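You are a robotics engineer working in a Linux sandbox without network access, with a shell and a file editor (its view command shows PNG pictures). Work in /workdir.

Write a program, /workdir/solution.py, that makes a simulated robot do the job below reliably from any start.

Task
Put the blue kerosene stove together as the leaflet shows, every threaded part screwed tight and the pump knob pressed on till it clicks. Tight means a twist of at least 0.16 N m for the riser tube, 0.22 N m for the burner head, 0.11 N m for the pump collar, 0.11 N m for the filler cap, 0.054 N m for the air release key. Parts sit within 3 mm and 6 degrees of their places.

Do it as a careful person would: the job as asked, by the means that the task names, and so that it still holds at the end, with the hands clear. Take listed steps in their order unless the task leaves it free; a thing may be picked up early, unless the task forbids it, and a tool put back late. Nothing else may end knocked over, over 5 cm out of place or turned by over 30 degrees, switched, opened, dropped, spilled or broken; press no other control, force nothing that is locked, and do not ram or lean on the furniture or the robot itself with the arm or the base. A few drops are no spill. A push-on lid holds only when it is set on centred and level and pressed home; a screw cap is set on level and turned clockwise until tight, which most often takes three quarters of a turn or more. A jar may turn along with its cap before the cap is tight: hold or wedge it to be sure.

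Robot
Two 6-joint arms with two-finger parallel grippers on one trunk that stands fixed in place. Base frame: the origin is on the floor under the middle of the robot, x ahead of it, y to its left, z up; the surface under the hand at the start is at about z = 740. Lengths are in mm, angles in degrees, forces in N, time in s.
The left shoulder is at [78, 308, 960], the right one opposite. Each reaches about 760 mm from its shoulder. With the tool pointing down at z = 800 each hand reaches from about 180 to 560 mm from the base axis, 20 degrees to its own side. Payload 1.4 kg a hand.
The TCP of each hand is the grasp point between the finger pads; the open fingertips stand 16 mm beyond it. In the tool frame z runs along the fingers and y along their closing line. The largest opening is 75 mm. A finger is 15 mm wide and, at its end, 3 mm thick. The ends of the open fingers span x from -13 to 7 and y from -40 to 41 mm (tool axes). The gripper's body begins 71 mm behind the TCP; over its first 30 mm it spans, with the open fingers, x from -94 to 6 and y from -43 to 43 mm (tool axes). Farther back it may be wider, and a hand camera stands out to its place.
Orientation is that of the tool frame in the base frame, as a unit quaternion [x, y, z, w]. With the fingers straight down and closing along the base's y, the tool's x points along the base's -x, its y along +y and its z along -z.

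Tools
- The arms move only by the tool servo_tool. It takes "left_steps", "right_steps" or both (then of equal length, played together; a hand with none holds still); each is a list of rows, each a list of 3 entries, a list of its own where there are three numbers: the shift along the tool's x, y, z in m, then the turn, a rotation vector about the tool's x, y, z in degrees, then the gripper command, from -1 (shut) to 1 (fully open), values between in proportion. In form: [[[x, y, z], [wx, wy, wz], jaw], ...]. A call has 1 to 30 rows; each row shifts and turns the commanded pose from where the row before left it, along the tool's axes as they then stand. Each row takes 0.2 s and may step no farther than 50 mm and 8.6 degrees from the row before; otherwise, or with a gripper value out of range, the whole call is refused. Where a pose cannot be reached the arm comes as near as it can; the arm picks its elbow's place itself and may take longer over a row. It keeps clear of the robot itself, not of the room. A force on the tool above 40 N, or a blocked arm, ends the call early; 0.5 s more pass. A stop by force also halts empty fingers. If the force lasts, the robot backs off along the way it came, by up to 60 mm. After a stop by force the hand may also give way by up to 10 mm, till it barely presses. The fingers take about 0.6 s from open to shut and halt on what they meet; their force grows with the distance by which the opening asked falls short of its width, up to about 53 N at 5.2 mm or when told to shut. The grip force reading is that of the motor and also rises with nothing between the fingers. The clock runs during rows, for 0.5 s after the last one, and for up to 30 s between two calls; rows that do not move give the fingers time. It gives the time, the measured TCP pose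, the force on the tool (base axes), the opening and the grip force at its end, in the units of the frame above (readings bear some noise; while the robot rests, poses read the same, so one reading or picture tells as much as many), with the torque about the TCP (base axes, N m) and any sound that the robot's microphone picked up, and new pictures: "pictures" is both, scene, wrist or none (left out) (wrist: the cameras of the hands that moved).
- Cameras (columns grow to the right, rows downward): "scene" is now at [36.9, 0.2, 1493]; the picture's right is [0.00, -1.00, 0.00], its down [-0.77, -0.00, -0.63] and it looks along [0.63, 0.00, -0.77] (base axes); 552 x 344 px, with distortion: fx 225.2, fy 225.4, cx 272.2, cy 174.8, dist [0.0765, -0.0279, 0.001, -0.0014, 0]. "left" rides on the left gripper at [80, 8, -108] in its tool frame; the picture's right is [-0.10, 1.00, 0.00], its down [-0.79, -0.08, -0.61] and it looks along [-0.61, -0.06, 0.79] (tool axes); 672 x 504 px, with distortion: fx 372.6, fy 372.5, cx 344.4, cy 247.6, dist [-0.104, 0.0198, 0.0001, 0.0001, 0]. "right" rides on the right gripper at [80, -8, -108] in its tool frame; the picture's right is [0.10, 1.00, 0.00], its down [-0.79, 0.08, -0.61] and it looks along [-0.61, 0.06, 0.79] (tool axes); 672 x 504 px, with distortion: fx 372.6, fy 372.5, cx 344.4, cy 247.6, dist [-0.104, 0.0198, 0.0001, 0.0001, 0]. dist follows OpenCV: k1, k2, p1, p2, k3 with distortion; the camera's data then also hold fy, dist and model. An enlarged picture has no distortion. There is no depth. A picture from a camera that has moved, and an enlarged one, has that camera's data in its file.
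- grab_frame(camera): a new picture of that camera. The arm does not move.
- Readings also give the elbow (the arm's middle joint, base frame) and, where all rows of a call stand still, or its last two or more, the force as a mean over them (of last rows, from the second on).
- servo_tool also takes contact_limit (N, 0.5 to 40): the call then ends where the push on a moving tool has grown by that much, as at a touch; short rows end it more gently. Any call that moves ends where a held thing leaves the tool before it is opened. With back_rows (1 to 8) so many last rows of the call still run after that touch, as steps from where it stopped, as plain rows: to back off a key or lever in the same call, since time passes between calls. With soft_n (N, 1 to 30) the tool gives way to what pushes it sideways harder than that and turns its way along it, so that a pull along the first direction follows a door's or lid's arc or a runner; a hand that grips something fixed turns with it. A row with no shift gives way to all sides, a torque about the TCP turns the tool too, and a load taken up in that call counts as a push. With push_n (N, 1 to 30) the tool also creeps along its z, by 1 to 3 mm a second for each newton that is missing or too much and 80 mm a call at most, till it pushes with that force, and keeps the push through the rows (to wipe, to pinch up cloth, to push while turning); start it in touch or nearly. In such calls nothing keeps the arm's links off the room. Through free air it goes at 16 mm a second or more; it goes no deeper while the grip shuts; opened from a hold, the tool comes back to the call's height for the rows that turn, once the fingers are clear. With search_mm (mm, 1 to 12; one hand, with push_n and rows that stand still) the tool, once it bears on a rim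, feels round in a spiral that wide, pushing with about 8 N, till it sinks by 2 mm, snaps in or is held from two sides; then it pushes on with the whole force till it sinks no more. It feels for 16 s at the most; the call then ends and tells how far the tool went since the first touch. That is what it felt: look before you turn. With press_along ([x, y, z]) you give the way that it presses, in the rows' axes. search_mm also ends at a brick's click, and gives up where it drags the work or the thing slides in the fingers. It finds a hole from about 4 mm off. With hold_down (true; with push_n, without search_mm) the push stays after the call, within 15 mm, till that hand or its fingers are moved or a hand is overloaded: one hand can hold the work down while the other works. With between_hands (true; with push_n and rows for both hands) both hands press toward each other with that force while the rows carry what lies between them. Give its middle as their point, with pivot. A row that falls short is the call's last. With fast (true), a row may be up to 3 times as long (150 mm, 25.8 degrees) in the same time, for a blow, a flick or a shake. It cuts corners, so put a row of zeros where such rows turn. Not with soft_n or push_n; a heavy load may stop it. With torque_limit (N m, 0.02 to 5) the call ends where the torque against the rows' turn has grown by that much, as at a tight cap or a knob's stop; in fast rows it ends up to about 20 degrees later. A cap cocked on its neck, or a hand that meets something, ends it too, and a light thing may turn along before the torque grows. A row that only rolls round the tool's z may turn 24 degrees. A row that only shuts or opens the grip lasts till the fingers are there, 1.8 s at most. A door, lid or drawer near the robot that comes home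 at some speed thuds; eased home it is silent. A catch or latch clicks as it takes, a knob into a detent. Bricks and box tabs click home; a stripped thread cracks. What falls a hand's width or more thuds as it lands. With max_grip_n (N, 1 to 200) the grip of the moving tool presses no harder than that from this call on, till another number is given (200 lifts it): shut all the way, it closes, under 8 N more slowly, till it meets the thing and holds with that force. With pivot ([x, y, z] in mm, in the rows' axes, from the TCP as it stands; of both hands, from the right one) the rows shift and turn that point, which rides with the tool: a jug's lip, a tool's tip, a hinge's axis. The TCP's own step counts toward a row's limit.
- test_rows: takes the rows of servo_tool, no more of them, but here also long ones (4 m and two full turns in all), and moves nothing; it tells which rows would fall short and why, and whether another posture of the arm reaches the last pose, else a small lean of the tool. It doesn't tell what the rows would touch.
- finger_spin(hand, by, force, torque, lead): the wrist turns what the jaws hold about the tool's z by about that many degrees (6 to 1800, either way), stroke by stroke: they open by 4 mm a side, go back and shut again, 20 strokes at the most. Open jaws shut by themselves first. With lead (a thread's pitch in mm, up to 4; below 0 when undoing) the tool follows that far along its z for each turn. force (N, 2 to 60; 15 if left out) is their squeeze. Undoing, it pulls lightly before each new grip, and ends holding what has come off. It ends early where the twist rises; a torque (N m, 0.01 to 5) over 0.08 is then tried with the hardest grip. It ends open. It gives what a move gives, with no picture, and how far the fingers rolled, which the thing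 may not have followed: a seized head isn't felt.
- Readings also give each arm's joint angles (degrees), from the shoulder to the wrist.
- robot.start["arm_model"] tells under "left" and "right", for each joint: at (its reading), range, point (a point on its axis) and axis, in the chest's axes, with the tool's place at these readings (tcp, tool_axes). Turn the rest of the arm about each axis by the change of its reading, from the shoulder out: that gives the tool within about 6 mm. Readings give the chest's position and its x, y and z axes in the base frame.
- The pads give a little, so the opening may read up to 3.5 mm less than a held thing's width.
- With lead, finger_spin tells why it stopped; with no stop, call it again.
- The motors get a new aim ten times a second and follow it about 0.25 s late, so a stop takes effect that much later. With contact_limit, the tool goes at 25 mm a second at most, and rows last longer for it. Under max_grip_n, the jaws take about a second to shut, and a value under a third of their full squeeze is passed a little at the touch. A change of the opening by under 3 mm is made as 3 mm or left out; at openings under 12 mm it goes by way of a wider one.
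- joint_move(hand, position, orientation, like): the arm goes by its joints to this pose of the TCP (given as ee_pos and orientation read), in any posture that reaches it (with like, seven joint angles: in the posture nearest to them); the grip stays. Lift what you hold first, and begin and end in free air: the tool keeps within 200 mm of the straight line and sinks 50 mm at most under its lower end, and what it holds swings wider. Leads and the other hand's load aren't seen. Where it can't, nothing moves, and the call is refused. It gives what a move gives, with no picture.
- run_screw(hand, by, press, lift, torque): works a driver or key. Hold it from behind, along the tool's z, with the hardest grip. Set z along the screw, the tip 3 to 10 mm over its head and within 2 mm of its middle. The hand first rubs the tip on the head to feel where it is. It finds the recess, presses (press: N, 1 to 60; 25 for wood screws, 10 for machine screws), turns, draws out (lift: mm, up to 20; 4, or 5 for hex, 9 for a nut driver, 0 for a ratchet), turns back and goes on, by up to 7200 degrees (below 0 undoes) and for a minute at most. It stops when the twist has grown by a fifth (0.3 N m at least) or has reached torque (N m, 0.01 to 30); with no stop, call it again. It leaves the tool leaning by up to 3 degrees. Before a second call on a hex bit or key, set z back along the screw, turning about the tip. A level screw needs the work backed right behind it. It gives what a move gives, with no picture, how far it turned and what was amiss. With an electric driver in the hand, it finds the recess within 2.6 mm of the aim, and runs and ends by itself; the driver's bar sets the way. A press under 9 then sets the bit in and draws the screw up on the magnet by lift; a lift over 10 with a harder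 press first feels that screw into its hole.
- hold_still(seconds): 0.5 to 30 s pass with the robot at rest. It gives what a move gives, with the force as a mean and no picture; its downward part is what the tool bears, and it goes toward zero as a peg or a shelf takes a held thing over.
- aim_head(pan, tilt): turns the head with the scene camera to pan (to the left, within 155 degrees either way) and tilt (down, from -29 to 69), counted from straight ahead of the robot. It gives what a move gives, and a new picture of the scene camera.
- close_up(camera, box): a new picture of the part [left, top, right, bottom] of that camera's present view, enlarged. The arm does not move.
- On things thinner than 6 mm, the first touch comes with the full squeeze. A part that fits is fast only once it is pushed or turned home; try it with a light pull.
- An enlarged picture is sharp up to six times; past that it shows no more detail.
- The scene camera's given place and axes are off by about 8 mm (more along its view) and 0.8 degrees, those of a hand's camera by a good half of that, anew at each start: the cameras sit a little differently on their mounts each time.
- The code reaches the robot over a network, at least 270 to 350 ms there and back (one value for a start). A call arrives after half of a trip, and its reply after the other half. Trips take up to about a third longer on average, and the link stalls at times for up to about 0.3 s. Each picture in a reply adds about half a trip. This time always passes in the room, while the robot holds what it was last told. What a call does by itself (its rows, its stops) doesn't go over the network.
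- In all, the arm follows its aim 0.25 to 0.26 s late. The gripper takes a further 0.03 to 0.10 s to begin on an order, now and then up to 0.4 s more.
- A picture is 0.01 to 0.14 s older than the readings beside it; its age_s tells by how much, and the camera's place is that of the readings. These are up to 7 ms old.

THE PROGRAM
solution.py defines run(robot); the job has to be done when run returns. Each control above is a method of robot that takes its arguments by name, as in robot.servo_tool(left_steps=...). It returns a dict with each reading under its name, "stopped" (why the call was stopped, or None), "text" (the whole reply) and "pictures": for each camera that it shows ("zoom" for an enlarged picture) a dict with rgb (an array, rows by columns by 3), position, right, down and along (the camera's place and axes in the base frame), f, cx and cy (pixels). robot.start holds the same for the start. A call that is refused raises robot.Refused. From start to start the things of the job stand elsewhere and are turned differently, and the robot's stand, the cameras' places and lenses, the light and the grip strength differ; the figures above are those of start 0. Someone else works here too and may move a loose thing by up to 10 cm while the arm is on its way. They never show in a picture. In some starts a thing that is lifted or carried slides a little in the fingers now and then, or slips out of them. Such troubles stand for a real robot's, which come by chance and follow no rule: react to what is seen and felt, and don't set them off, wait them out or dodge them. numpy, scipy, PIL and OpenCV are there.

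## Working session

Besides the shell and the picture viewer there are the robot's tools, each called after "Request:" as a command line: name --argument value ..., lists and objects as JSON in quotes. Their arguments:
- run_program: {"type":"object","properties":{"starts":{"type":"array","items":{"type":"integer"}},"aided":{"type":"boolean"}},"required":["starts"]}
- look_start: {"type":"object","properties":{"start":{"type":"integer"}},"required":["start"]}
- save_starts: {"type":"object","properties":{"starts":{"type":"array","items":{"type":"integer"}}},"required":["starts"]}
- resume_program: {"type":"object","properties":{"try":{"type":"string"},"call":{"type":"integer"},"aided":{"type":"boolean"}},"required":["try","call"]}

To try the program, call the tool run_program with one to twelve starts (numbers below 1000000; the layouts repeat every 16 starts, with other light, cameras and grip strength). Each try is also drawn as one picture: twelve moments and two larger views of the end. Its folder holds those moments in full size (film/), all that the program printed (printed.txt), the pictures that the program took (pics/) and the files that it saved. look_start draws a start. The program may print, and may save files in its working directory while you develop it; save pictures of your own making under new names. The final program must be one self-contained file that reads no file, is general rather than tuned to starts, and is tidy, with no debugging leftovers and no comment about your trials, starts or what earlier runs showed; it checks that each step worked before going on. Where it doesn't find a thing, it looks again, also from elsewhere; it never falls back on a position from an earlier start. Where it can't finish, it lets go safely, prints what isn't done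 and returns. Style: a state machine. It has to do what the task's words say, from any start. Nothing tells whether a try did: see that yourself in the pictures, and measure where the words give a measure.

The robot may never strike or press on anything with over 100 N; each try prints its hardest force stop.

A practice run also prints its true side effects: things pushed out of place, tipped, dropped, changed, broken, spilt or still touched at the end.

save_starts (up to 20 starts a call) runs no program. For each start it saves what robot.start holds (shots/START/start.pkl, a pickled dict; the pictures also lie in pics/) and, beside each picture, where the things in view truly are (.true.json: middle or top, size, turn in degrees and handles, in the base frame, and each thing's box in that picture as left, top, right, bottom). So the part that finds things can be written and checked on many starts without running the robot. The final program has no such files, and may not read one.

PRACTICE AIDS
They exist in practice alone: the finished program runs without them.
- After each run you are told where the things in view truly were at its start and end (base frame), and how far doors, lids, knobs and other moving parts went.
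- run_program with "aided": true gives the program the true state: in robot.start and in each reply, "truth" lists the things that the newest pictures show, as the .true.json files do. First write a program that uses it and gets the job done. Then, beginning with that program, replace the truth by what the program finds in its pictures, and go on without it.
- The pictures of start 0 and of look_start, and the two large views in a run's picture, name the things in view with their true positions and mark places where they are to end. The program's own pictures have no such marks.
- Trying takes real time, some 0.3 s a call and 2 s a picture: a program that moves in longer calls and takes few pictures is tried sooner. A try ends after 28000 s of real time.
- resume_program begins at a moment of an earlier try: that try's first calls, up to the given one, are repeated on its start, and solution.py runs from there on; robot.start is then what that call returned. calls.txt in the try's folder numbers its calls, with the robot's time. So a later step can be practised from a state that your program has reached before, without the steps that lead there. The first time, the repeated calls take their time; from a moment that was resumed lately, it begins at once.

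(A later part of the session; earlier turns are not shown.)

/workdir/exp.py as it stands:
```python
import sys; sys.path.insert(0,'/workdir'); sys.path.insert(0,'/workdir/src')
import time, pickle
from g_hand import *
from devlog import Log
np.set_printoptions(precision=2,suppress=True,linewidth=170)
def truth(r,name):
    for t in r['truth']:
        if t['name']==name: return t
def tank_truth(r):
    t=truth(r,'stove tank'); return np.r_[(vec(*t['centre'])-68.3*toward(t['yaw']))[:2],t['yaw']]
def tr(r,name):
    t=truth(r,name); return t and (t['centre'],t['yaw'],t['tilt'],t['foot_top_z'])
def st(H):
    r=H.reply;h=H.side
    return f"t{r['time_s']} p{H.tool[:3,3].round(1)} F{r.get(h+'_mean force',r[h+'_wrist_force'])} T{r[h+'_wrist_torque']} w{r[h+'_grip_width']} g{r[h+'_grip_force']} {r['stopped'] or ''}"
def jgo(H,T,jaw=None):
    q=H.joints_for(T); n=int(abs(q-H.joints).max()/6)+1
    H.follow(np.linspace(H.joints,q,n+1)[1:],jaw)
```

```bash
cd /workdir && ls -la && wc -l src/*.py *.py && cat solution.py
```

```text
total 120
drwxr-xr-x  9 agent agent 4096 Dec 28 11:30 .
drwxr-xr-x 22 root  root  4096 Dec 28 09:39 ..
drwxr-xr-x  2 agent agent 4096 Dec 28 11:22 __pycache__
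-rw-r--r--  1 agent agent 1048 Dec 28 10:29 an1.py
-rw-r--r--  1 agent agent 2365 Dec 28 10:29 an2.py
-rw-r--r--  1 agent agent  601 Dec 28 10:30 an3.py
-rw-r--r--  1 agent agent 1933 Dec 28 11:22 devlog.py
-rw-r--r--  1 agent agent 2117 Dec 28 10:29 dv.py
-rw-r--r--  1 agent agent  851 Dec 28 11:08 exp.py
-rw-r--r--  1 agent agent 8754 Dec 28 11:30 exp2.py
-rw-r--r--  1 agent agent 2751 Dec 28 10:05 fit_finger.py
-rw-r--r--  1 agent agent 4791 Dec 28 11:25 fit_part.py
-rw-r--r--  1 agent agent 5135 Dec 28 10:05 fit_tank.py
-rw-r--r--  1 agent agent 3599 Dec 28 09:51 lib0.py
-rw-r--r--  1 agent agent 1902 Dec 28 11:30 mock.py
-rw-r--r--  1 agent agent  776 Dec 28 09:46 mont.py
drwxr-xr-x  2 agent agent 4096 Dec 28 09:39 pics
drwxr-xr-x 17 agent agent 4096 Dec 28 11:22 runs
drwxr-xr-x 18 agent agent 4096 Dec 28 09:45 shots
-rw-r--r--  1 agent agent 2187 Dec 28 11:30 solution.py
drwxr-xr-x  3 agent agent 4096 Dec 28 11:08 src
drwxr-xr-x  3 agent agent 4096 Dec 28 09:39 start0
-rw-r--r--  1 agent agent 1026 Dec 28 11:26 t1.py
-rw-r--r--  1 agent agent  603 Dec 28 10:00 t2.py
drwxr-xr-x  2 agent agent 4096 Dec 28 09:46 v
   90 src/a_geom.py
  277 src/b_vision.py
  150 src/c_models.py
   55 src/d_chain.py
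  117 src/e_arm.py
   52 src/f_belief.py
  209 src/g_hand.py
   16 an1.py
   40 an2.py
    8 an3.py
   43 devlog.py
   37 dv.py
   18 exp.py
  127 exp2.py
   49 fit_finger.py
   65 fit_part.py
   89 fit_tank.py
   75 lib0.py
   25 mock.py
   13 mont.py
   36 solution.py
   15 t1.py
   12 t2.py
 1618 total
import sys; sys.path.insert(0,'/workdir')
from exp2 import *
def run(robot):
    robot=Log(robot); V=start_no()//16
    sys.stdout=open('out.txt','w',buffering=1)
    W,L,R=setup(robot)
    for H in (R,L):
        H.travel(home(H)); H.find_mount()
        survey(H,((380,20,0,0),(320,25,70,0),(320,30,-70,0)))
        if H is R: H.travel(home(H))
    goal=flat_pose((305,82,740),-90)
    block_=(vec(0,0,20),30); sock=(SOCKETS[2][:3,3]-UP*12,15); neck=(NECK-UP*4,25); barrel=(BARREL-UP*7,35)
    drag(W,L,R,goal,*[(sock,neck,4,1),(sock,barrel,5,1),(sock,neck,0,0),(sock,barrel,2,0)][V%4])
    H,O=(R,L) if V==0 else (L,R)
    O.travel(home(O)); survey(H,((300,12,0,0),(280,5,80,10),(280,5,-80,-10))); print(W.belief.values[H.unknowns].reshape(5,6),W.tank.frame[:3,3],tank_truth(H.reply))
    if V==0:
        pick(H,get(W,RISER)); H.go(shifted(H.tool,UP*40)); show_under(H,O); O.travel(home(O)); S=pose((0,0,30.7)); top=8.3; roll=-90
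    if V==1:
        pick(H,get(W,FILLER_CAP),(0,-40,40)); H.go(shifted(H.tool,UP*40)); show_under(H,O); O.travel(home(O)); S=pose(NECK-UP*10); top=10; roll=-90
    if V==2:
        pick(H,get(W,PLUNGER),(0,-20,20,-35,35),22,pitches=(28,)); H.go(shifted(H.tool,UP*50),step=10); show_under(H,O); O.travel(home(O)); S=pose(BARREL-UP*30); top=30; roll=0
    if V==3:
        for th,d,ps in((get(W,RING),330,((20,0),(25,60),(35,-40))),(get(W,FILLER_CAP),230,((10,0),(35,40)))):
            for p,r in ps:
                T=H.seeing(th.place,d,p,r)
                if H.reaches(T): H.travel(T); H.look(th.place,1.8 if d>300 else 4)
        pick(H,get(W,LEG,2)); H.go(shifted(H.tool,UP*50),step=10); show_under(H,O); O.travel(home(O)); S=SOCKETS[2]@pose(-UP*33.8); top=33.8
        seat,yaw=hover(H,S,0,top+12,1.6,heading((W.tank.frame@S)[:3,0]))
    else: seat,yaw=hover(H,S,roll,top+12,2.2 if V<2 else 1.6)
    rest(H,aim_for(H,seat,yaw,top+5)); seat=measure(H,S); rest(H,aim_for(H,seat,yaw,top+4))
    lower(H,seat,yaw,top+4,top-6,1); lower(H,seat,yaw,top-6,top-6,2,.4); measure(H,S)
    if V<2:
        screw(H,seat,2.5,4,45)
    else:
        lower(H,seat,yaw,top-6,top-16,1,.4); lower(H,seat,yaw,top-16,top-32,1,.4)
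    release(H); H.look(seat[:3,3],2)
```

```bash
cd /workdir && cat exp2.py
```

```text
from exp import *
import os, builtins
KINDS={k.name:k for k in (RISER,CUP,HEAD,INNER_CAP,OUTER_CAP,RING,FILLER_CAP,KEY,PLUNGER,COLLAR,KNOB)}
def start_no(): return int(os.getcwd().split('start')[-1])
def from_truth(t):
    n=t['name']; P=vec(*t['centre'][:2],t['foot_top_z'][0])
    if n=='stove leg': return Thing(LEG,flat_pose(P+13.5*toward(t['yaw']),t['yaw']))
    if n=='stove leg rack': return Thing(RACK,flat_pose(P-12.4*toward(t['yaw']+90),t['yaw']))
    if n in KINDS: return Thing(KINDS[n],flat_pose(P,t['yaw']))
def setup(robot):
    W=Bench(); L=Hand(robot,'left',W); R=Hand(robot,'right',W)
    W.things=[t for t in map(from_truth,robot.start['truth']) if t]
    W.tank=Tank(W,tank_truth(robot.start)); W.things.append(W.tank)
    return W,L,R
def home(H): return pose([260,H.sign*400,990],tool_axes(H.sign*25))
def survey(H,poses):
    W=H.bench; P=apply(W.tank.frame,[70,0,40])
    for d,p,r,l in poses:
        T=H.seeing(P,d,p,r,l)
        if not H.reaches(T) or H.gap(T,H.outline(75),W.posts())<25: print('skip',d,p,r); continue
        H.travel(T,75); f=W.tank.sight([H.look()]); print(H.side,d,p,r,round(f.reach,1),f.miss,round(f.support,2))
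def get(W,kind,i=0): return [t for t in W.things if t.kind is kind][i]
def drag(W,L,R,goal,lh,rh,lift,flats):
    T=W.tank.frame; G={}
    for H,(P,pitch) in ((L,lh),(R,rh)):
        P=apply(T,P); ax=tool_axes(heading(P-H.base)+(0 if H is L else -8),pitch); G[H]=pose(P-ax[:,2]*8,ax)
        if H is L and flats: ax=tool_axes(heading(T[:3,0])+120,pitch); G[H]=pose(P-ax[:,2]*8,ax)
        pre=shifted(G[H],-ax[:,2]*45); print('grasp',H.reaches(G[H]),H.gap(G[H],H.outline(45),W.posts()))
        H.travel(pre,45); f=W.tank.sight([H.look()]); print(f.miss,f.support)
        G[H]=W.tank.frame@inverse(T)@G[H]; H.go(G[H],step=12); print(twist_between(H.tool,G[H]))
    play_rows({H:H.rows([H.order]*3,0) for H in G}); print(st(L));print(st(R))
    T=W.tank.frame; rel={H:inverse(T)@H.tool for H in G}; F={L:vec(0,0,1),R:vec(0,0,4)}
    tw=twist_between(T,goal); s=0; n=norm(tw[:3])
    for i in range(16):
        err={H:(shifted(nudged(T,tw*s),UP*lift)@rel[H])[:3,3]-H.tool[:3,3] for H in G}
        for H in G:
            F[H]=F[H]+0.7*H.force_for(err[H]); F[H][:2]*=min(1,10/(norm(F[H][:2])+1e-9)); F[H][2]=np.clip(F[H][2],-2,14)
        s1=min(1,s+np.clip(60-2*max(norm(e) for e in err.values()),0,min(48,12+12*i))/n)
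        O={}
        for H in G:
            path=[H.joints_for(shifted(nudged(T,tw*u),UP*lift)@rel[H]) for u in np.linspace(s,s1,5)[1:]]
            O[H]=[q+H.sag+H.load_for(q,F[H]) for q in path]
        c=np.maximum(*[H.row_counts(O[H]) for H in G])
        play_rows({H:H.rows(O[H],None,c) for H in G})
        print(i,round(s1,2),F[L].round(1),err[L].round(0),F[R].round(1),err[R].round(0),L.width,R.width,tr(L.reply,'stove tank'))
        if s==1: break
        s=s1
    O={H:list(np.linspace(H.order,H.joints_for(shifted(H.tool,-UP*lift))+H.sag,5)[1:]) for H in G}
    c=np.maximum(*[H.row_counts(O[H]) for H in G]); play_rows({H:H.rows(O[H],None,c) for H in G}); print(tr(L.reply,'stove tank'))
    play_rows({H:H.rows([H.joints+H.sag]*3,50) for H in G})
    W.tank.loosen(10,4,[*goal[:2,3],heading(goal[:3,0])])
    for H in G: H.go(shifted(H.tool,UP*60))
    print(tr(L.reply,'stove tank'))
def pick(H,th,rolls=(0,),jaw=None,local=None,pitches=(0,10,20,30,40)):
    W=H.bench; k=th.kind; jaw=jaw or min(75,k.width+24)
    def grasp(pitch,roll):
        P=apply(th.frame,[0,0,k.pinch] if local is None else local); yaw=heading(P-H.base)-roll
        if k.period:
            per=min(k.period,180); o=heading(th.frame[:3,0])+(90 if k is RISER or k is RING else 0); yaw=o+per*round((yaw-o)/per)
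        ax=turn(toward(heading(P-H.base)-90)*pitch)@tool_axes(yaw) if not k.period and k is not PLUNGER else tool_axes(yaw,pitch)
        return pose(P-ax[:,2]*8,ax)
    back=max(45,k.height-k.pinch+28)
    for pitch,roll in((p,r) for p in pitches for r in rolls):
        G=grasp(pitch,roll); pre=shifted(G,-G[:3,2]*back)
        if H.reaches(G) and H.reaches(pre) and H.gap(G,H.outline(jaw),W.posts([th]))>3: break
    else: print('no grasp'); return
    H.travel(pre,jaw); v=H.look(apply(th.frame,[0,0,k.pinch] if local is None else local),1.6)
    f=fit_body([v],k.shapes,th.frame,[8,8,1.5,.5,.5,5 if k.period else .01],12,TABLE,lambda v,fr:v.gripper+W.bodies([th]))
    print('pick',k.name,pitch,roll,twist_between(th.frame,f.frame),round(f.support,2)); th.frame=f.frame
    G=grasp(pitch,roll); H.follow(H.line(shifted(G,-G[:3,2]*(back-12)),6)+H.line(G,12,start=shifted(G,-G[:3,2]*(back-12)))); print(' at',twist_between(H.tool,G))
    H.grasp(0); H.held=th; H.grip=inverse(H.tool)@th.frame
    H.grip[1,3]-=apply(H.grip,[0,0,k.pinch] if local is None else local)[1]; print(st(H),tr(H.reply,k.name))
def in_hand(H,mag=2.2):
    th=H.held;k=th.kind; v=H.look(apply(th.frame,k.middle),mag); c=H.tool[:3,3]
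    Rr=block_diag(H.tool[:3,:3],H.tool[:3,:3]); D=Rr@np.diag(vec(2,1,2.5,1,2,2 if k.period else .01)**2)@Rr.T
    f=fit_body([v],k.shapes,th.frame,D,4,TABLE,lambda v,fr:v.gripper,c); g=inverse(H.tool)@f.frame
    print('in hand',twist_between(H.grip,g),round(f.support,2),g[:3,3]); H.grip=g; th.frame=f.frame; return v
def show_under(H,O):
    "hold the part up for the other hand's camera"
    P=vec(330,0,1010); k=H.held.kind
    ax=turn([0,0,-H.sign*55])@turn([0,-55,0])@TOOL_DOWN; T=pose(P-ax@H.grip[:3,3],ax); print('show',H.reaches(T))
    H.travel(T)
    for yaw,pitch in((50,60),(10,70)):
        a=tool_axes(H.sign*yaw,pitch); T=pose(H.held.place-a@(O.mount[:3,3]+230*unit(vec(-.35,0,1))),a); print(O.reaches(T),T[:3,3])
        if O.reaches(T): O.travel(T,75); O.look(apply(H.held.frame,k.middle),4 if k.height<70 else 2)
def aim_for(H,seat,yaw,gap):
    "tool pose that puts the part gap above seat (a frame), with the part turned to yaw"
    return flat_pose(seat[:3,3]+UP*gap,yaw)@inverse(H.grip)
def yaw_for(H,seat,roll):
    return heading(seat[:3,3]-H.base)-roll-(heading(inverse(H.grip)[:3,1])-90)
def hover(H,seat_local,roll,gap,mag=2.2,yaw=None):
    W=H.bench; seat=W.tank.frame@seat_local; yaw=yaw_for(H,seat,roll) if yaw is None else yaw
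    T=aim_for(H,seat,yaw,gap); print('hover',H.reaches(T)); H.travel(T)
    return measure(H,seat_local,mag),yaw
def measure(H,seat_local,mag=2.2):
    W=H.bench; v=in_hand(H,mag); w=H.look(); cam=inverse(H.tool)@w.frame; f=W.tank.sight([w,v])
    seat=H.tool@cam@inverse(w.frame)@f.frame@seat_local; H.held.frame=H.tool@H.grip
    print('tank',f.miss,round(f.support,2),'foot-seat',H.held.place-seat[:3,3],round(lean_of(H.held.frame),1)); return seat
def off(H,seat): return (H.tool@H.grip)[:3,3]-seat[:3,3]
def rest(H,T,n=3,tol=.6):
    for i in range(n):
        H.settle(H.joints_for(T)); e=twist_between(H.tool,T); print(' settle',e)
        if norm(e[:2])<tol: break
def lower(H,seat,yaw,g0,g1,force,shake=0,step=2.0):
    n=max(int(abs(g0-g1)/step),2); path=[H.joints_for(aim_for(H,seat,yaw,g),H.play*[1,0,0,0,1,1]) for g in np.linspace(g0,g1,n+1)[1:]]
    O=H.orders(path); ld=H.load_for(path[-1],-UP*force); O+=[O[-1]+ld/2,O[-1]+ld]
    if shake:
        mid=O[-1].copy(); mid[[0,3,4]]-=(H.way*H.friction)[[0,3,4]]
        O+=[mid+vec(0,0,0,math.cos(a),math.sin(a),0)*(1.1+shake) for a in np.arange(12)*np.pi/3]+[mid]
    H.send(H.rows(O)); print(' lower',g1,force,shake,off(H,seat),round(lean_of(H.held.frame),1),st(H),tr(H.reply,H.held.kind.name),H.reply['text'].partition('sound')[2][:60])
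def twist(H,axis,angle,force=2,step=15,z=None):
    T=H.tool.copy() if z is None else z; n=int(abs(angle)/step+.99)
    path=[H.joints_for(nudged(T,vec(0,0,0,0,0,-a),axis)) for a in np.linspace(0,angle,n+1)[1:]]
    O=[o+H.load_for(q,-UP*force) for o,q in zip(H.orders(path),path)]; H.send(H.rows(O+O[-1:],fast=True),fast=True)
    return path[-1]-H.joints
def screw(H,seat,limit,strokes=5,step=50):
    th=H.held;k=th.kind; ax=seat[:3,3]
    for s in range(strokes):
        T=aim_for(H,seat,heading(th.frame[:3,0]),off(H,seat)[2]); gone=0
        while gone<180:
            a=min(step,180-gone); T=aim_for(H,seat,heading((T@H.grip)[:3,0]),off(H,seat)[2]); e=twist(H,ax,a,z=T); T=nudged(T,vec(0,0,0,0,0,-a),ax); gone+=a
            print('  tw',s,gone,e,off(H,seat),H.reply[H.side+'_wrist_torque'][2],H.width,tr(H.reply,k.name),H.reply.get('sound',''))
            if e[5]>limit: return True
        H.send(H.rows([H.joints+H.sag]*3,min(75,k.width+24))); H.held=None
        T=nudged(T,vec(0,0,0,0,0,0),ax); twist(H,ax,-180,0,20,T); H.grasp(0); H.held=th; th.frame=H.tool@H.grip; print(' regrip',st(H),tr(H.reply,k.name))
def release(H,up=40):
    k=H.held.kind; H.send(H.rows([H.joints+H.sag]*3,min(75,k.width+20))); H.held=None; H.go(shifted(H.tool,UP*up)); print('released',tr(H.reply,k.name))
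```

```bash
cd /workdir && cat src/a_geom.py src/b_vision.py
```

```text
import math

import cv2
import numpy as np
from scipy.linalg import block_diag
from scipy.spatial.transform import Rotation


# ---------------------------------------------------------------------------
# Rigid-body helpers (millimetres; degrees unless a name says otherwise)
# ---------------------------------------------------------------------------

UP = np.array([0.0, 0.0, 1.0])
TOOL_DOWN = np.diag([-1.0, 1.0, -1.0])


def vec(*values):
    return np.array(values, float)


def norm(v):
    return float(np.linalg.norm(v))


def unit(v):
    return v / (np.linalg.norm(v, axis=-1, keepdims=True) + 1e-12)


def wrap(angle, period=360.0):
    return (angle + period / 2) % period - period / 2


def heading(v):
    return math.degrees(math.atan2(v[1], v[0]))


def toward(angle):
    return vec(math.cos(math.radians(angle)), math.sin(math.radians(angle)), 0)


def turn(rotation_vector):
    return cv2.Rodrigues(np.radians(np.asarray(rotation_vector, float)))[0]


def turn_of(matrix):
    return np.degrees(Rotation.from_matrix(matrix).as_rotvec())


def pose(position=(0, 0, 0), rotation=None):
    matrix = np.eye(4)
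    matrix[:3, 3] = position
    if rotation is not None:
        matrix[:3, :3] = rotation
    return matrix


def flat_pose(position, yaw=0.0):
    return pose(position, turn([0, 0, yaw]))


def inverse(frame):
    return pose(-frame[:3, :3].T @ frame[:3, 3], frame[:3, :3].T)


def apply(frame, points):
    return np.asarray(points, float) @ frame[:3, :3].T + frame[:3, 3]


def shifted(frame, offset):
    return pose(frame[:3, 3] + offset, frame[:3, :3])


def nudged(frame, twist, centre=None):
    """The frame moved by twist (shift, rotation vector), turning about centre."""
    centre = frame[:3, 3] if centre is None else centre
    rotation = turn(twist[3:])
    return pose(centre + twist[:3] + rotation @ (frame[:3, 3] - centre), rotation @ frame[:3, :3])


def twist_between(start, end):
    return np.r_[end[:3, 3] - start[:3, 3], turn_of(end[:3, :3] @ start[:3, :3].T)]


def lean_of(frame):
    return math.degrees(math.acos(np.clip(frame[2, 2], -1, 1)))


def tool_axes(yaw, pitch=0.0, roll=0.0):
    """Fingers down, looking along yaw, then tipped forward by pitch and rolled."""
    return turn([0, 0, yaw]) @ turn([0, -pitch, 0]) @ TOOL_DOWN @ turn([0, 0, roll])
from a_geom import *


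# ---------------------------------------------------------------------------
# Pictures, solid models, and fitting the edges of a model to a picture
# ---------------------------------------------------------------------------

NOTHING, WOOD, BLUE, BRASS, STEEL, BLACK, RED, GREY, HOLE, DARK_WOOD = range(10)
HUES = unit(np.array([[1, 1, 1], [150, 110, 76], [50, 90, 165], [190, 150, 50], [150, 156, 165], [1, 1, 1],
                      [170, 38, 40], [1, 1, 1], [1, 1, 1], [75, 52, 42]], float))
SHADES = np.array([0, 1, 1, 1, 1, 0.25, 1, 0.45, 0.1, 0.45])


class View:
    """A picture with its lens; frame is the camera's pose (x right, y down, z along)."""

    def __init__(self, picture):
        self.rgb = picture['rgb']
        self.height, self.width = self.rgb.shape[:2]
        self.focal = vec(picture['f'], picture.get('fy', picture['f']))
        self.centre = vec(picture['cx'] - 0.5, picture['cy'] - 0.5)
        self.lens = np.array(picture.get('dist', np.zeros(5)), float)
        axes = np.c_[picture['right'], picture['down'], picture['along']]
        self.told = pose(picture['position'], Rotation.from_matrix(axes).as_matrix())
        self.frame = self.told
        self.smooth = cv2.GaussianBlur(self.rgb.astype(np.float32), (0, 0), 0.8)

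    @property
    def eye(self):
        return self.frame[:3, 3]

    def project(self, points):
        local = (np.asarray(points, float) - self.eye) @ self.frame[:3, :3]
        depth = np.maximum(local[..., 2], 1.0)
        x, y = local[..., 0] / depth, local[..., 1] / depth
        k1, k2, p1, p2, _ = self.lens
        r2 = np.minimum(x * x + y * y, 2.6)
        gain = 1 + k1 * r2 + k2 * r2 * r2
        bent = np.stack([x * gain + 2 * p1 * x * y + p2 * (r2 + 2 * x * x),
                         y * gain + 2 * p2 * x * y + p1 * (r2 + 2 * y * y)], -1)
        return bent * self.focal + self.centre

    def rays(self, pixels):
        flat = ((np.asarray(pixels, float) - self.centre) / self.focal).reshape(-1, 1, 2)
        if self.lens.any():
            flat = cv2.undistortPoints(flat, np.eye(3), self.lens)
        flat = flat.reshape(-1, 2)
        return unit(np.c_[flat, np.ones(len(flat))]) @ self.frame[:3, :3].T

    def on_level(self, pixels, height):
        rays = self.rays(pixels)
        return self.eye + rays * ((height - self.eye[2]) / np.minimum(rays[:, 2], -1e-3))[:, None]

    def holds(self, pixels, border=0):
        return ((pixels >= border) & (pixels <= vec(self.width, self.height) - 1 - border)).all(-1)

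    def colours(self, pixels):
        grid = np.asarray(pixels, np.float32).reshape(len(pixels), -1, 2)
        found = cv2.remap(self.smooth, grid, None, cv2.INTER_LINEAR, borderMode=cv2.BORDER_REPLICATE)
        return found.reshape(np.shape(pixels)[:-1] + (3,))


def spread(length, step):
    count = max(int(length / step), 1)
    return (np.arange(count) + 0.5) / count


class Lathe:
    """A turned shape about an upright axis. The profile (r, z) runs from the bottom outward, up and inward."""

    def __init__(self, profile, material, at=(0, 0, 0), rims=None):
        self.profile, self.material, self.at = np.array(profile, float), material, vec(*at)
        self.rims = range(len(profile)) if rims is None else rims
        low, high = self.profile[:, 1].min(), self.profile[:, 1].max()
        self.middle = self.at + UP * (low + high) / 2
        self.reach = math.hypot(self.profile[:, 0].max(), (high - low) / 2)

    def edges(self, eye, step):
        """Points and directions of the rims and of the outline seen from eye."""
        eye = eye - self.at
        points, tangents = [np.zeros((0, 3))], [np.zeros((0, 3))]
        for r, z in self.profile[list(self.rims)]:
            if r > 0:
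                angle = 2 * np.pi * spread(max(2 * np.pi * r, 16 * step), step)
                points.append(np.c_[r * np.cos(angle), r * np.sin(angle), np.full(len(angle), z)])
                tangents.append(np.c_[-np.sin(angle), np.cos(angle), 0 * angle])
        for (r0, z0), (r1, z1) in zip(self.profile, self.profile[1:]):
            if z1 - z0 < 1.5:
                continue
            cosine = (r0 + (r1 - r0) * (eye[2] - z0) / (z1 - z0)) / max(math.hypot(*eye[:2]), 1e-6)
            for side in (-1, 1) if abs(cosine) < 1 else ():
                outward = toward(heading(eye) + side * math.degrees(math.acos(cosine)))
                start, run = outward * r0 + UP * z0, outward * (r1 - r0) + UP * (z1 - z0)
                along = spread(norm(run), step)
                points.append(start + along[:, None] * run)
                tangents.append(np.tile(unit(run), (len(along), 1)))
        return np.concatenate(points) + self.at, np.concatenate(tangents)

    def depth(self, eye, rays):
        eye = eye - self.at
        square, mixed, start = (rays[:, :2] ** 2).sum(1), rays[:, :2] @ eye[:2], eye[:2] @ eye[:2]
        nearest = np.full(len(rays), np.inf)
        for (r0, z0), (r1, z1) in zip(self.profile, self.profile[1:]):
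            if abs(z1 - z0) < 1e-6:
                t = (z0 - eye[2]) / rays[:, 2]
                r2 = start + 2 * mixed * t + square * t * t
                trials = [(t, (r2 >= min(r0, r1) ** 2) & (r2 <= max(r0, r1) ** 2))]
            else:
                slope = (r1 - r0) / (z1 - z0)
                base, growth = r0 + slope * (eye[2] - z0), slope * rays[:, 2]
                a, b = square - growth ** 2, mixed - base * growth
                root = np.sqrt(b * b - a * (start - base ** 2))
                trials = [(t, abs(eye[2] + t * rays[:, 2] - (z0 + z1) / 2) <= abs(z1 - z0) / 2)
                          for t in ((-b - root) / a, (-b + root) / a)]
            for t, hit in trials:
                nearest = np.where(hit & (t > 0) & (t < nearest), t, nearest)
        return nearest


class Loft:
    """A convex shape with flat faces between two rings of corners, anticlockwise seen from the top."""

    def __init__(self, bottom, top, material, uprights=True):
        self.bottom, self.top = np.array(bottom, float), np.array(top, float)
        self.material, self.uprights = material, uprights
        sides = unit(np.cross(np.roll(self.top, -1, 0) - self.top, self.top - self.bottom))
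        axis = unit(np.cross(self.top, np.roll(self.top, -1, 0)).sum(0))
        self.normals = np.vstack([sides, axis, -axis])
        self.offsets = np.r_[(sides * self.top).sum(1), self.top[0] @ axis, -self.bottom[0] @ axis]
        corners = np.vstack([self.bottom, self.top])
        self.middle = corners.mean(0)
        self.reach = np.linalg.norm(corners - self.middle, axis=1).max()

    def edges(self, eye, step):
        lines = [(ring[i - 1], ring[i]) for ring in (self.bottom, self.top) for i in range(len(ring))]
        lines += list(zip(self.bottom, self.top)) if self.uprights else []
        points, tangents = [], []
        for start, end in lines:
            along = spread(norm(end - start), step)
            points.append(start + along[:, None] * (end - start))
            tangents.append(np.tile(unit(end - start), (len(along), 1)))
        return np.concatenate(points), np.concatenate(tangents)

    def depth(self, eye, rays):
        closing = rays @ self.normals.T
        t = (self.offsets - self.normals @ eye) / closing
        enter, leave = np.where(closing < 0, t, 0).max(1), np.where(closing >= 0, t, np.inf).min(1)
        return np.where(enter < leave, enter, np.inf)


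def rectangle(x, y, z):
    return [(x[0], y[0], z), (x[1], y[0], z), (x[1], y[1], z), (x[0], y[1], z)]


def prism(outline, low, high, material, frame=np.eye(4), uprights=True):
    rings = (apply(frame, [(x, y, z) for x, y, *_ in outline]) for z in (low, high))
    return Loft(*rings, material, uprights)


def block(x, y, z, material, frame=np.eye(4)):
    return prism(rectangle(x, y, 0), z[0], z[1], material, frame)


def cast(scene, eye, rays, table):
    """Depth and material of what the rays meet first; scene is a list of (shapes, frame)."""
    with np.errstate(all='ignore'):
        depth = np.where(rays[:, 2] < 0, (table - eye[2]) / rays[:, 2], np.inf)
        material = np.where(np.isfinite(depth), WOOD, NOTHING)
        for shapes, frame in scene:
            local_eye, local_rays = apply(inverse(frame), eye), rays @ frame[:3, :3]
            for shape in shapes:
                gap = shape.middle - local_eye
                near = np.flatnonzero(gap @ gap - (local_rays @ gap) ** 2 <= shape.reach ** 2)
                if len(near):
                    found = shape.depth(local_eye, local_rays[near])
                    closer = found < depth[near]
                    depth[near[closer]], material[near[closer]] = found[closer], shape.material
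    return depth, material


class Edges:
    """The visible edge points of a body in one view, with how strongly the picture shows an edge beside each."""

    def __init__(self, view, shapes, frame, others, table, span, spacing=5.0):
        self.view = view
        eye = apply(inverse(frame), view.eye)
        parts = [s.edges(eye, max(spacing * norm(s.middle - eye) / view.focal[0], 0.3)) for s in shapes]
        local, tangents = (np.concatenate(column) for column in zip(*parts))
        points, tangents = apply(frame, local), tangents @ frame[:3, :3].T
        pixels = view.project(points)
        index = np.flatnonzero(view.holds(pixels, 3) & ((points - view.eye) @ view.frame[:3, 2] > 20))
        scene = [(shapes, frame)] + others
        sight = points[index] - view.eye
        depth, _ = cast(scene, view.eye, unit(sight), table - 0.5)
        self.index = index = index[depth > np.linalg.norm(sight, axis=1) - 0.5]
        self.local, self.pixels = local[index], pixels[index]
        along = unit(view.project(points[index] + 0.2 * tangents[index]) - self.pixels)
        self.normals = np.c_[-along[:, 1], along[:, 0]]
        self.offsets = np.arange(-span, span + 0.01, 0.5 if span <= 8 else 1.0)
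        self.strength = np.zeros((len(index), len(self.offsets)))
        self.outline = np.zeros(len(index), bool)
        if len(index):
            before, after = (cast(scene, view.eye, view.rays(self.pixels + side * self.normals), table)[1]
                             for side in (-1.5, 1.5))
            self.measure(along, before, after)

    def measure(self, along, before, after):
        line = self.pixels[:, None] + self.offsets[:, None] * self.normals[:, None]
        colours = sum(self.view.colours(line + shift * along[:, None]) for shift in (-1.5, 0, 1.5)) / 3
        light = np.linalg.norm(colours, axis=2) + 25
        step = self.offsets[1] - self.offsets[0]
        change = np.linalg.norm(np.gradient(colours, step, axis=1), axis=2) / light.mean(1, keepdims=True)
        hue_change = np.gradient(colours / light[..., None], step, axis=1)
        expected = HUES[after] - HUES[before]
        contrast = np.linalg.norm(expected, axis=1)
        by_hue = np.maximum((hue_change * unit(expected)[:, None]).sum(2), 0) / np.maximum(contrast, 0.2)[:, None]
        shading = np.log((SHADES[after] + 0.01) / (SHADES[before] + 0.01)) * (before != NOTHING) * (after != NOTHING)
        brightening = np.gradient(np.log(light), step, axis=1)
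        by_shade = np.maximum(brightening * np.sign(shading)[:, None], 0) * (abs(shading) > 0.7)[:, None]
        self.outline = (contrast > 0.1) & (before != NOTHING) & (after != NOTHING) | (abs(shading) > 0.7)
        told_apart = np.sqrt(change * (by_hue * (contrast > 0.1)[:, None] + 0.5 * by_shade))
        self.strength = np.where(self.outline[:, None], told_apart, 0.5 * change) * self.view.holds(line, 1)

    def shift(self, frame):
        """How far the points of the body at frame have moved across their edges, in pixels."""
        return ((self.view.project(apply(frame, self.local)) - self.pixels) * self.normals).sum(1)

    def targets(self, shift, blur):
        """Where each edge lies in the picture, looking about blur pixels around shift, and the trust in it."""
        window = np.exp(-0.5 * ((self.offsets - shift[:, None]) / blur) ** 2)
        peak = (self.strength * window).argmax(1)
        near = np.exp(-0.5 * ((self.offsets - self.offsets[peak, None]) / 1.5) ** 2) * self.strength ** 3 + 1e-15
        target = (near * self.offsets).sum(1) / near.sum(1)
        height = self.strength[np.arange(len(peak)), peak]
        return target, height ** 2 / (height ** 2 + 0.04 ** 2) * np.exp(-0.5 * ((target - shift) / blur) ** 2)


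class Fit:
    """Result of fitting a body: its frame, how well each freedom is known, and the share of its outline seen."""

    def __init__(self, frame, centre, information, support, count):
        self.frame, self.centre, self.information = frame, centre, information
        self.support, self.count = support, count


def fit_body(views, shapes, frame, doubt, reach, table, others=lambda view, frame: [], centre=None):
    """Move a body till its edges lie on those in the views.

    doubt holds the spread of the six freedoms about the first guess, reach is how far off it may be (mm).
    """
    first = frame
    centre = frame[:3, 3] if centre is None else centre
    prior = np.diag(1 / np.maximum(np.array(doubt, float), 1e-3) ** 2) if np.ndim(doubt) == 1 else np.linalg.inv(doubt)
    scales = [view.focal[0] / norm(centre - view.eye) for view in views]
    steps = [nudged(np.eye(4), 0.01 * axis, centre) for axis in np.eye(6)]
    while True:
        last = reach * max(scales) < 5
        blurs = [max(reach * scale * 0.6, 2.0) for scale in scales]
        sets = [Edges(view, shapes, frame, others(view, frame), table, min(2.2 * blur + 1, 70), 5 if last else 7)
                for view, blur in zip(views, blurs)]
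        for narrowing in (1.0, 0.85, 0.7, 0.6, 0.6):
            information, pull, seen, count = np.zeros((6, 6)), np.zeros(6), 0.0, 0
            for edges, blur in zip(sets, blurs):
                if not len(edges.pixels):
                    continue
                shift = edges.shift(frame)
                target, trust = edges.targets(shift, blur * narrowing)
                slopes = np.array([edges.shift(step @ frame) - shift for step in steps]).T / 0.01
                weight = trust * np.where(edges.outline, 1.0, 0.4) / (blur * narrowing) ** 2
                information += slopes.T @ (slopes * weight[:, None])
                pull += slopes.T @ (weight * (target - shift))
                seen, count = seen + trust[edges.outline].sum(), count + edges.outline.sum()
            gone = twist_between(pose(centre), frame @ inverse(first) @ pose(centre))
            frame = nudged(frame, np.linalg.solve(information + prior, pull - prior @ gone), centre)
        if last:
            return Fit(frame, centre, information, seen / max(count, 1), count)
        reach *= 0.4
```

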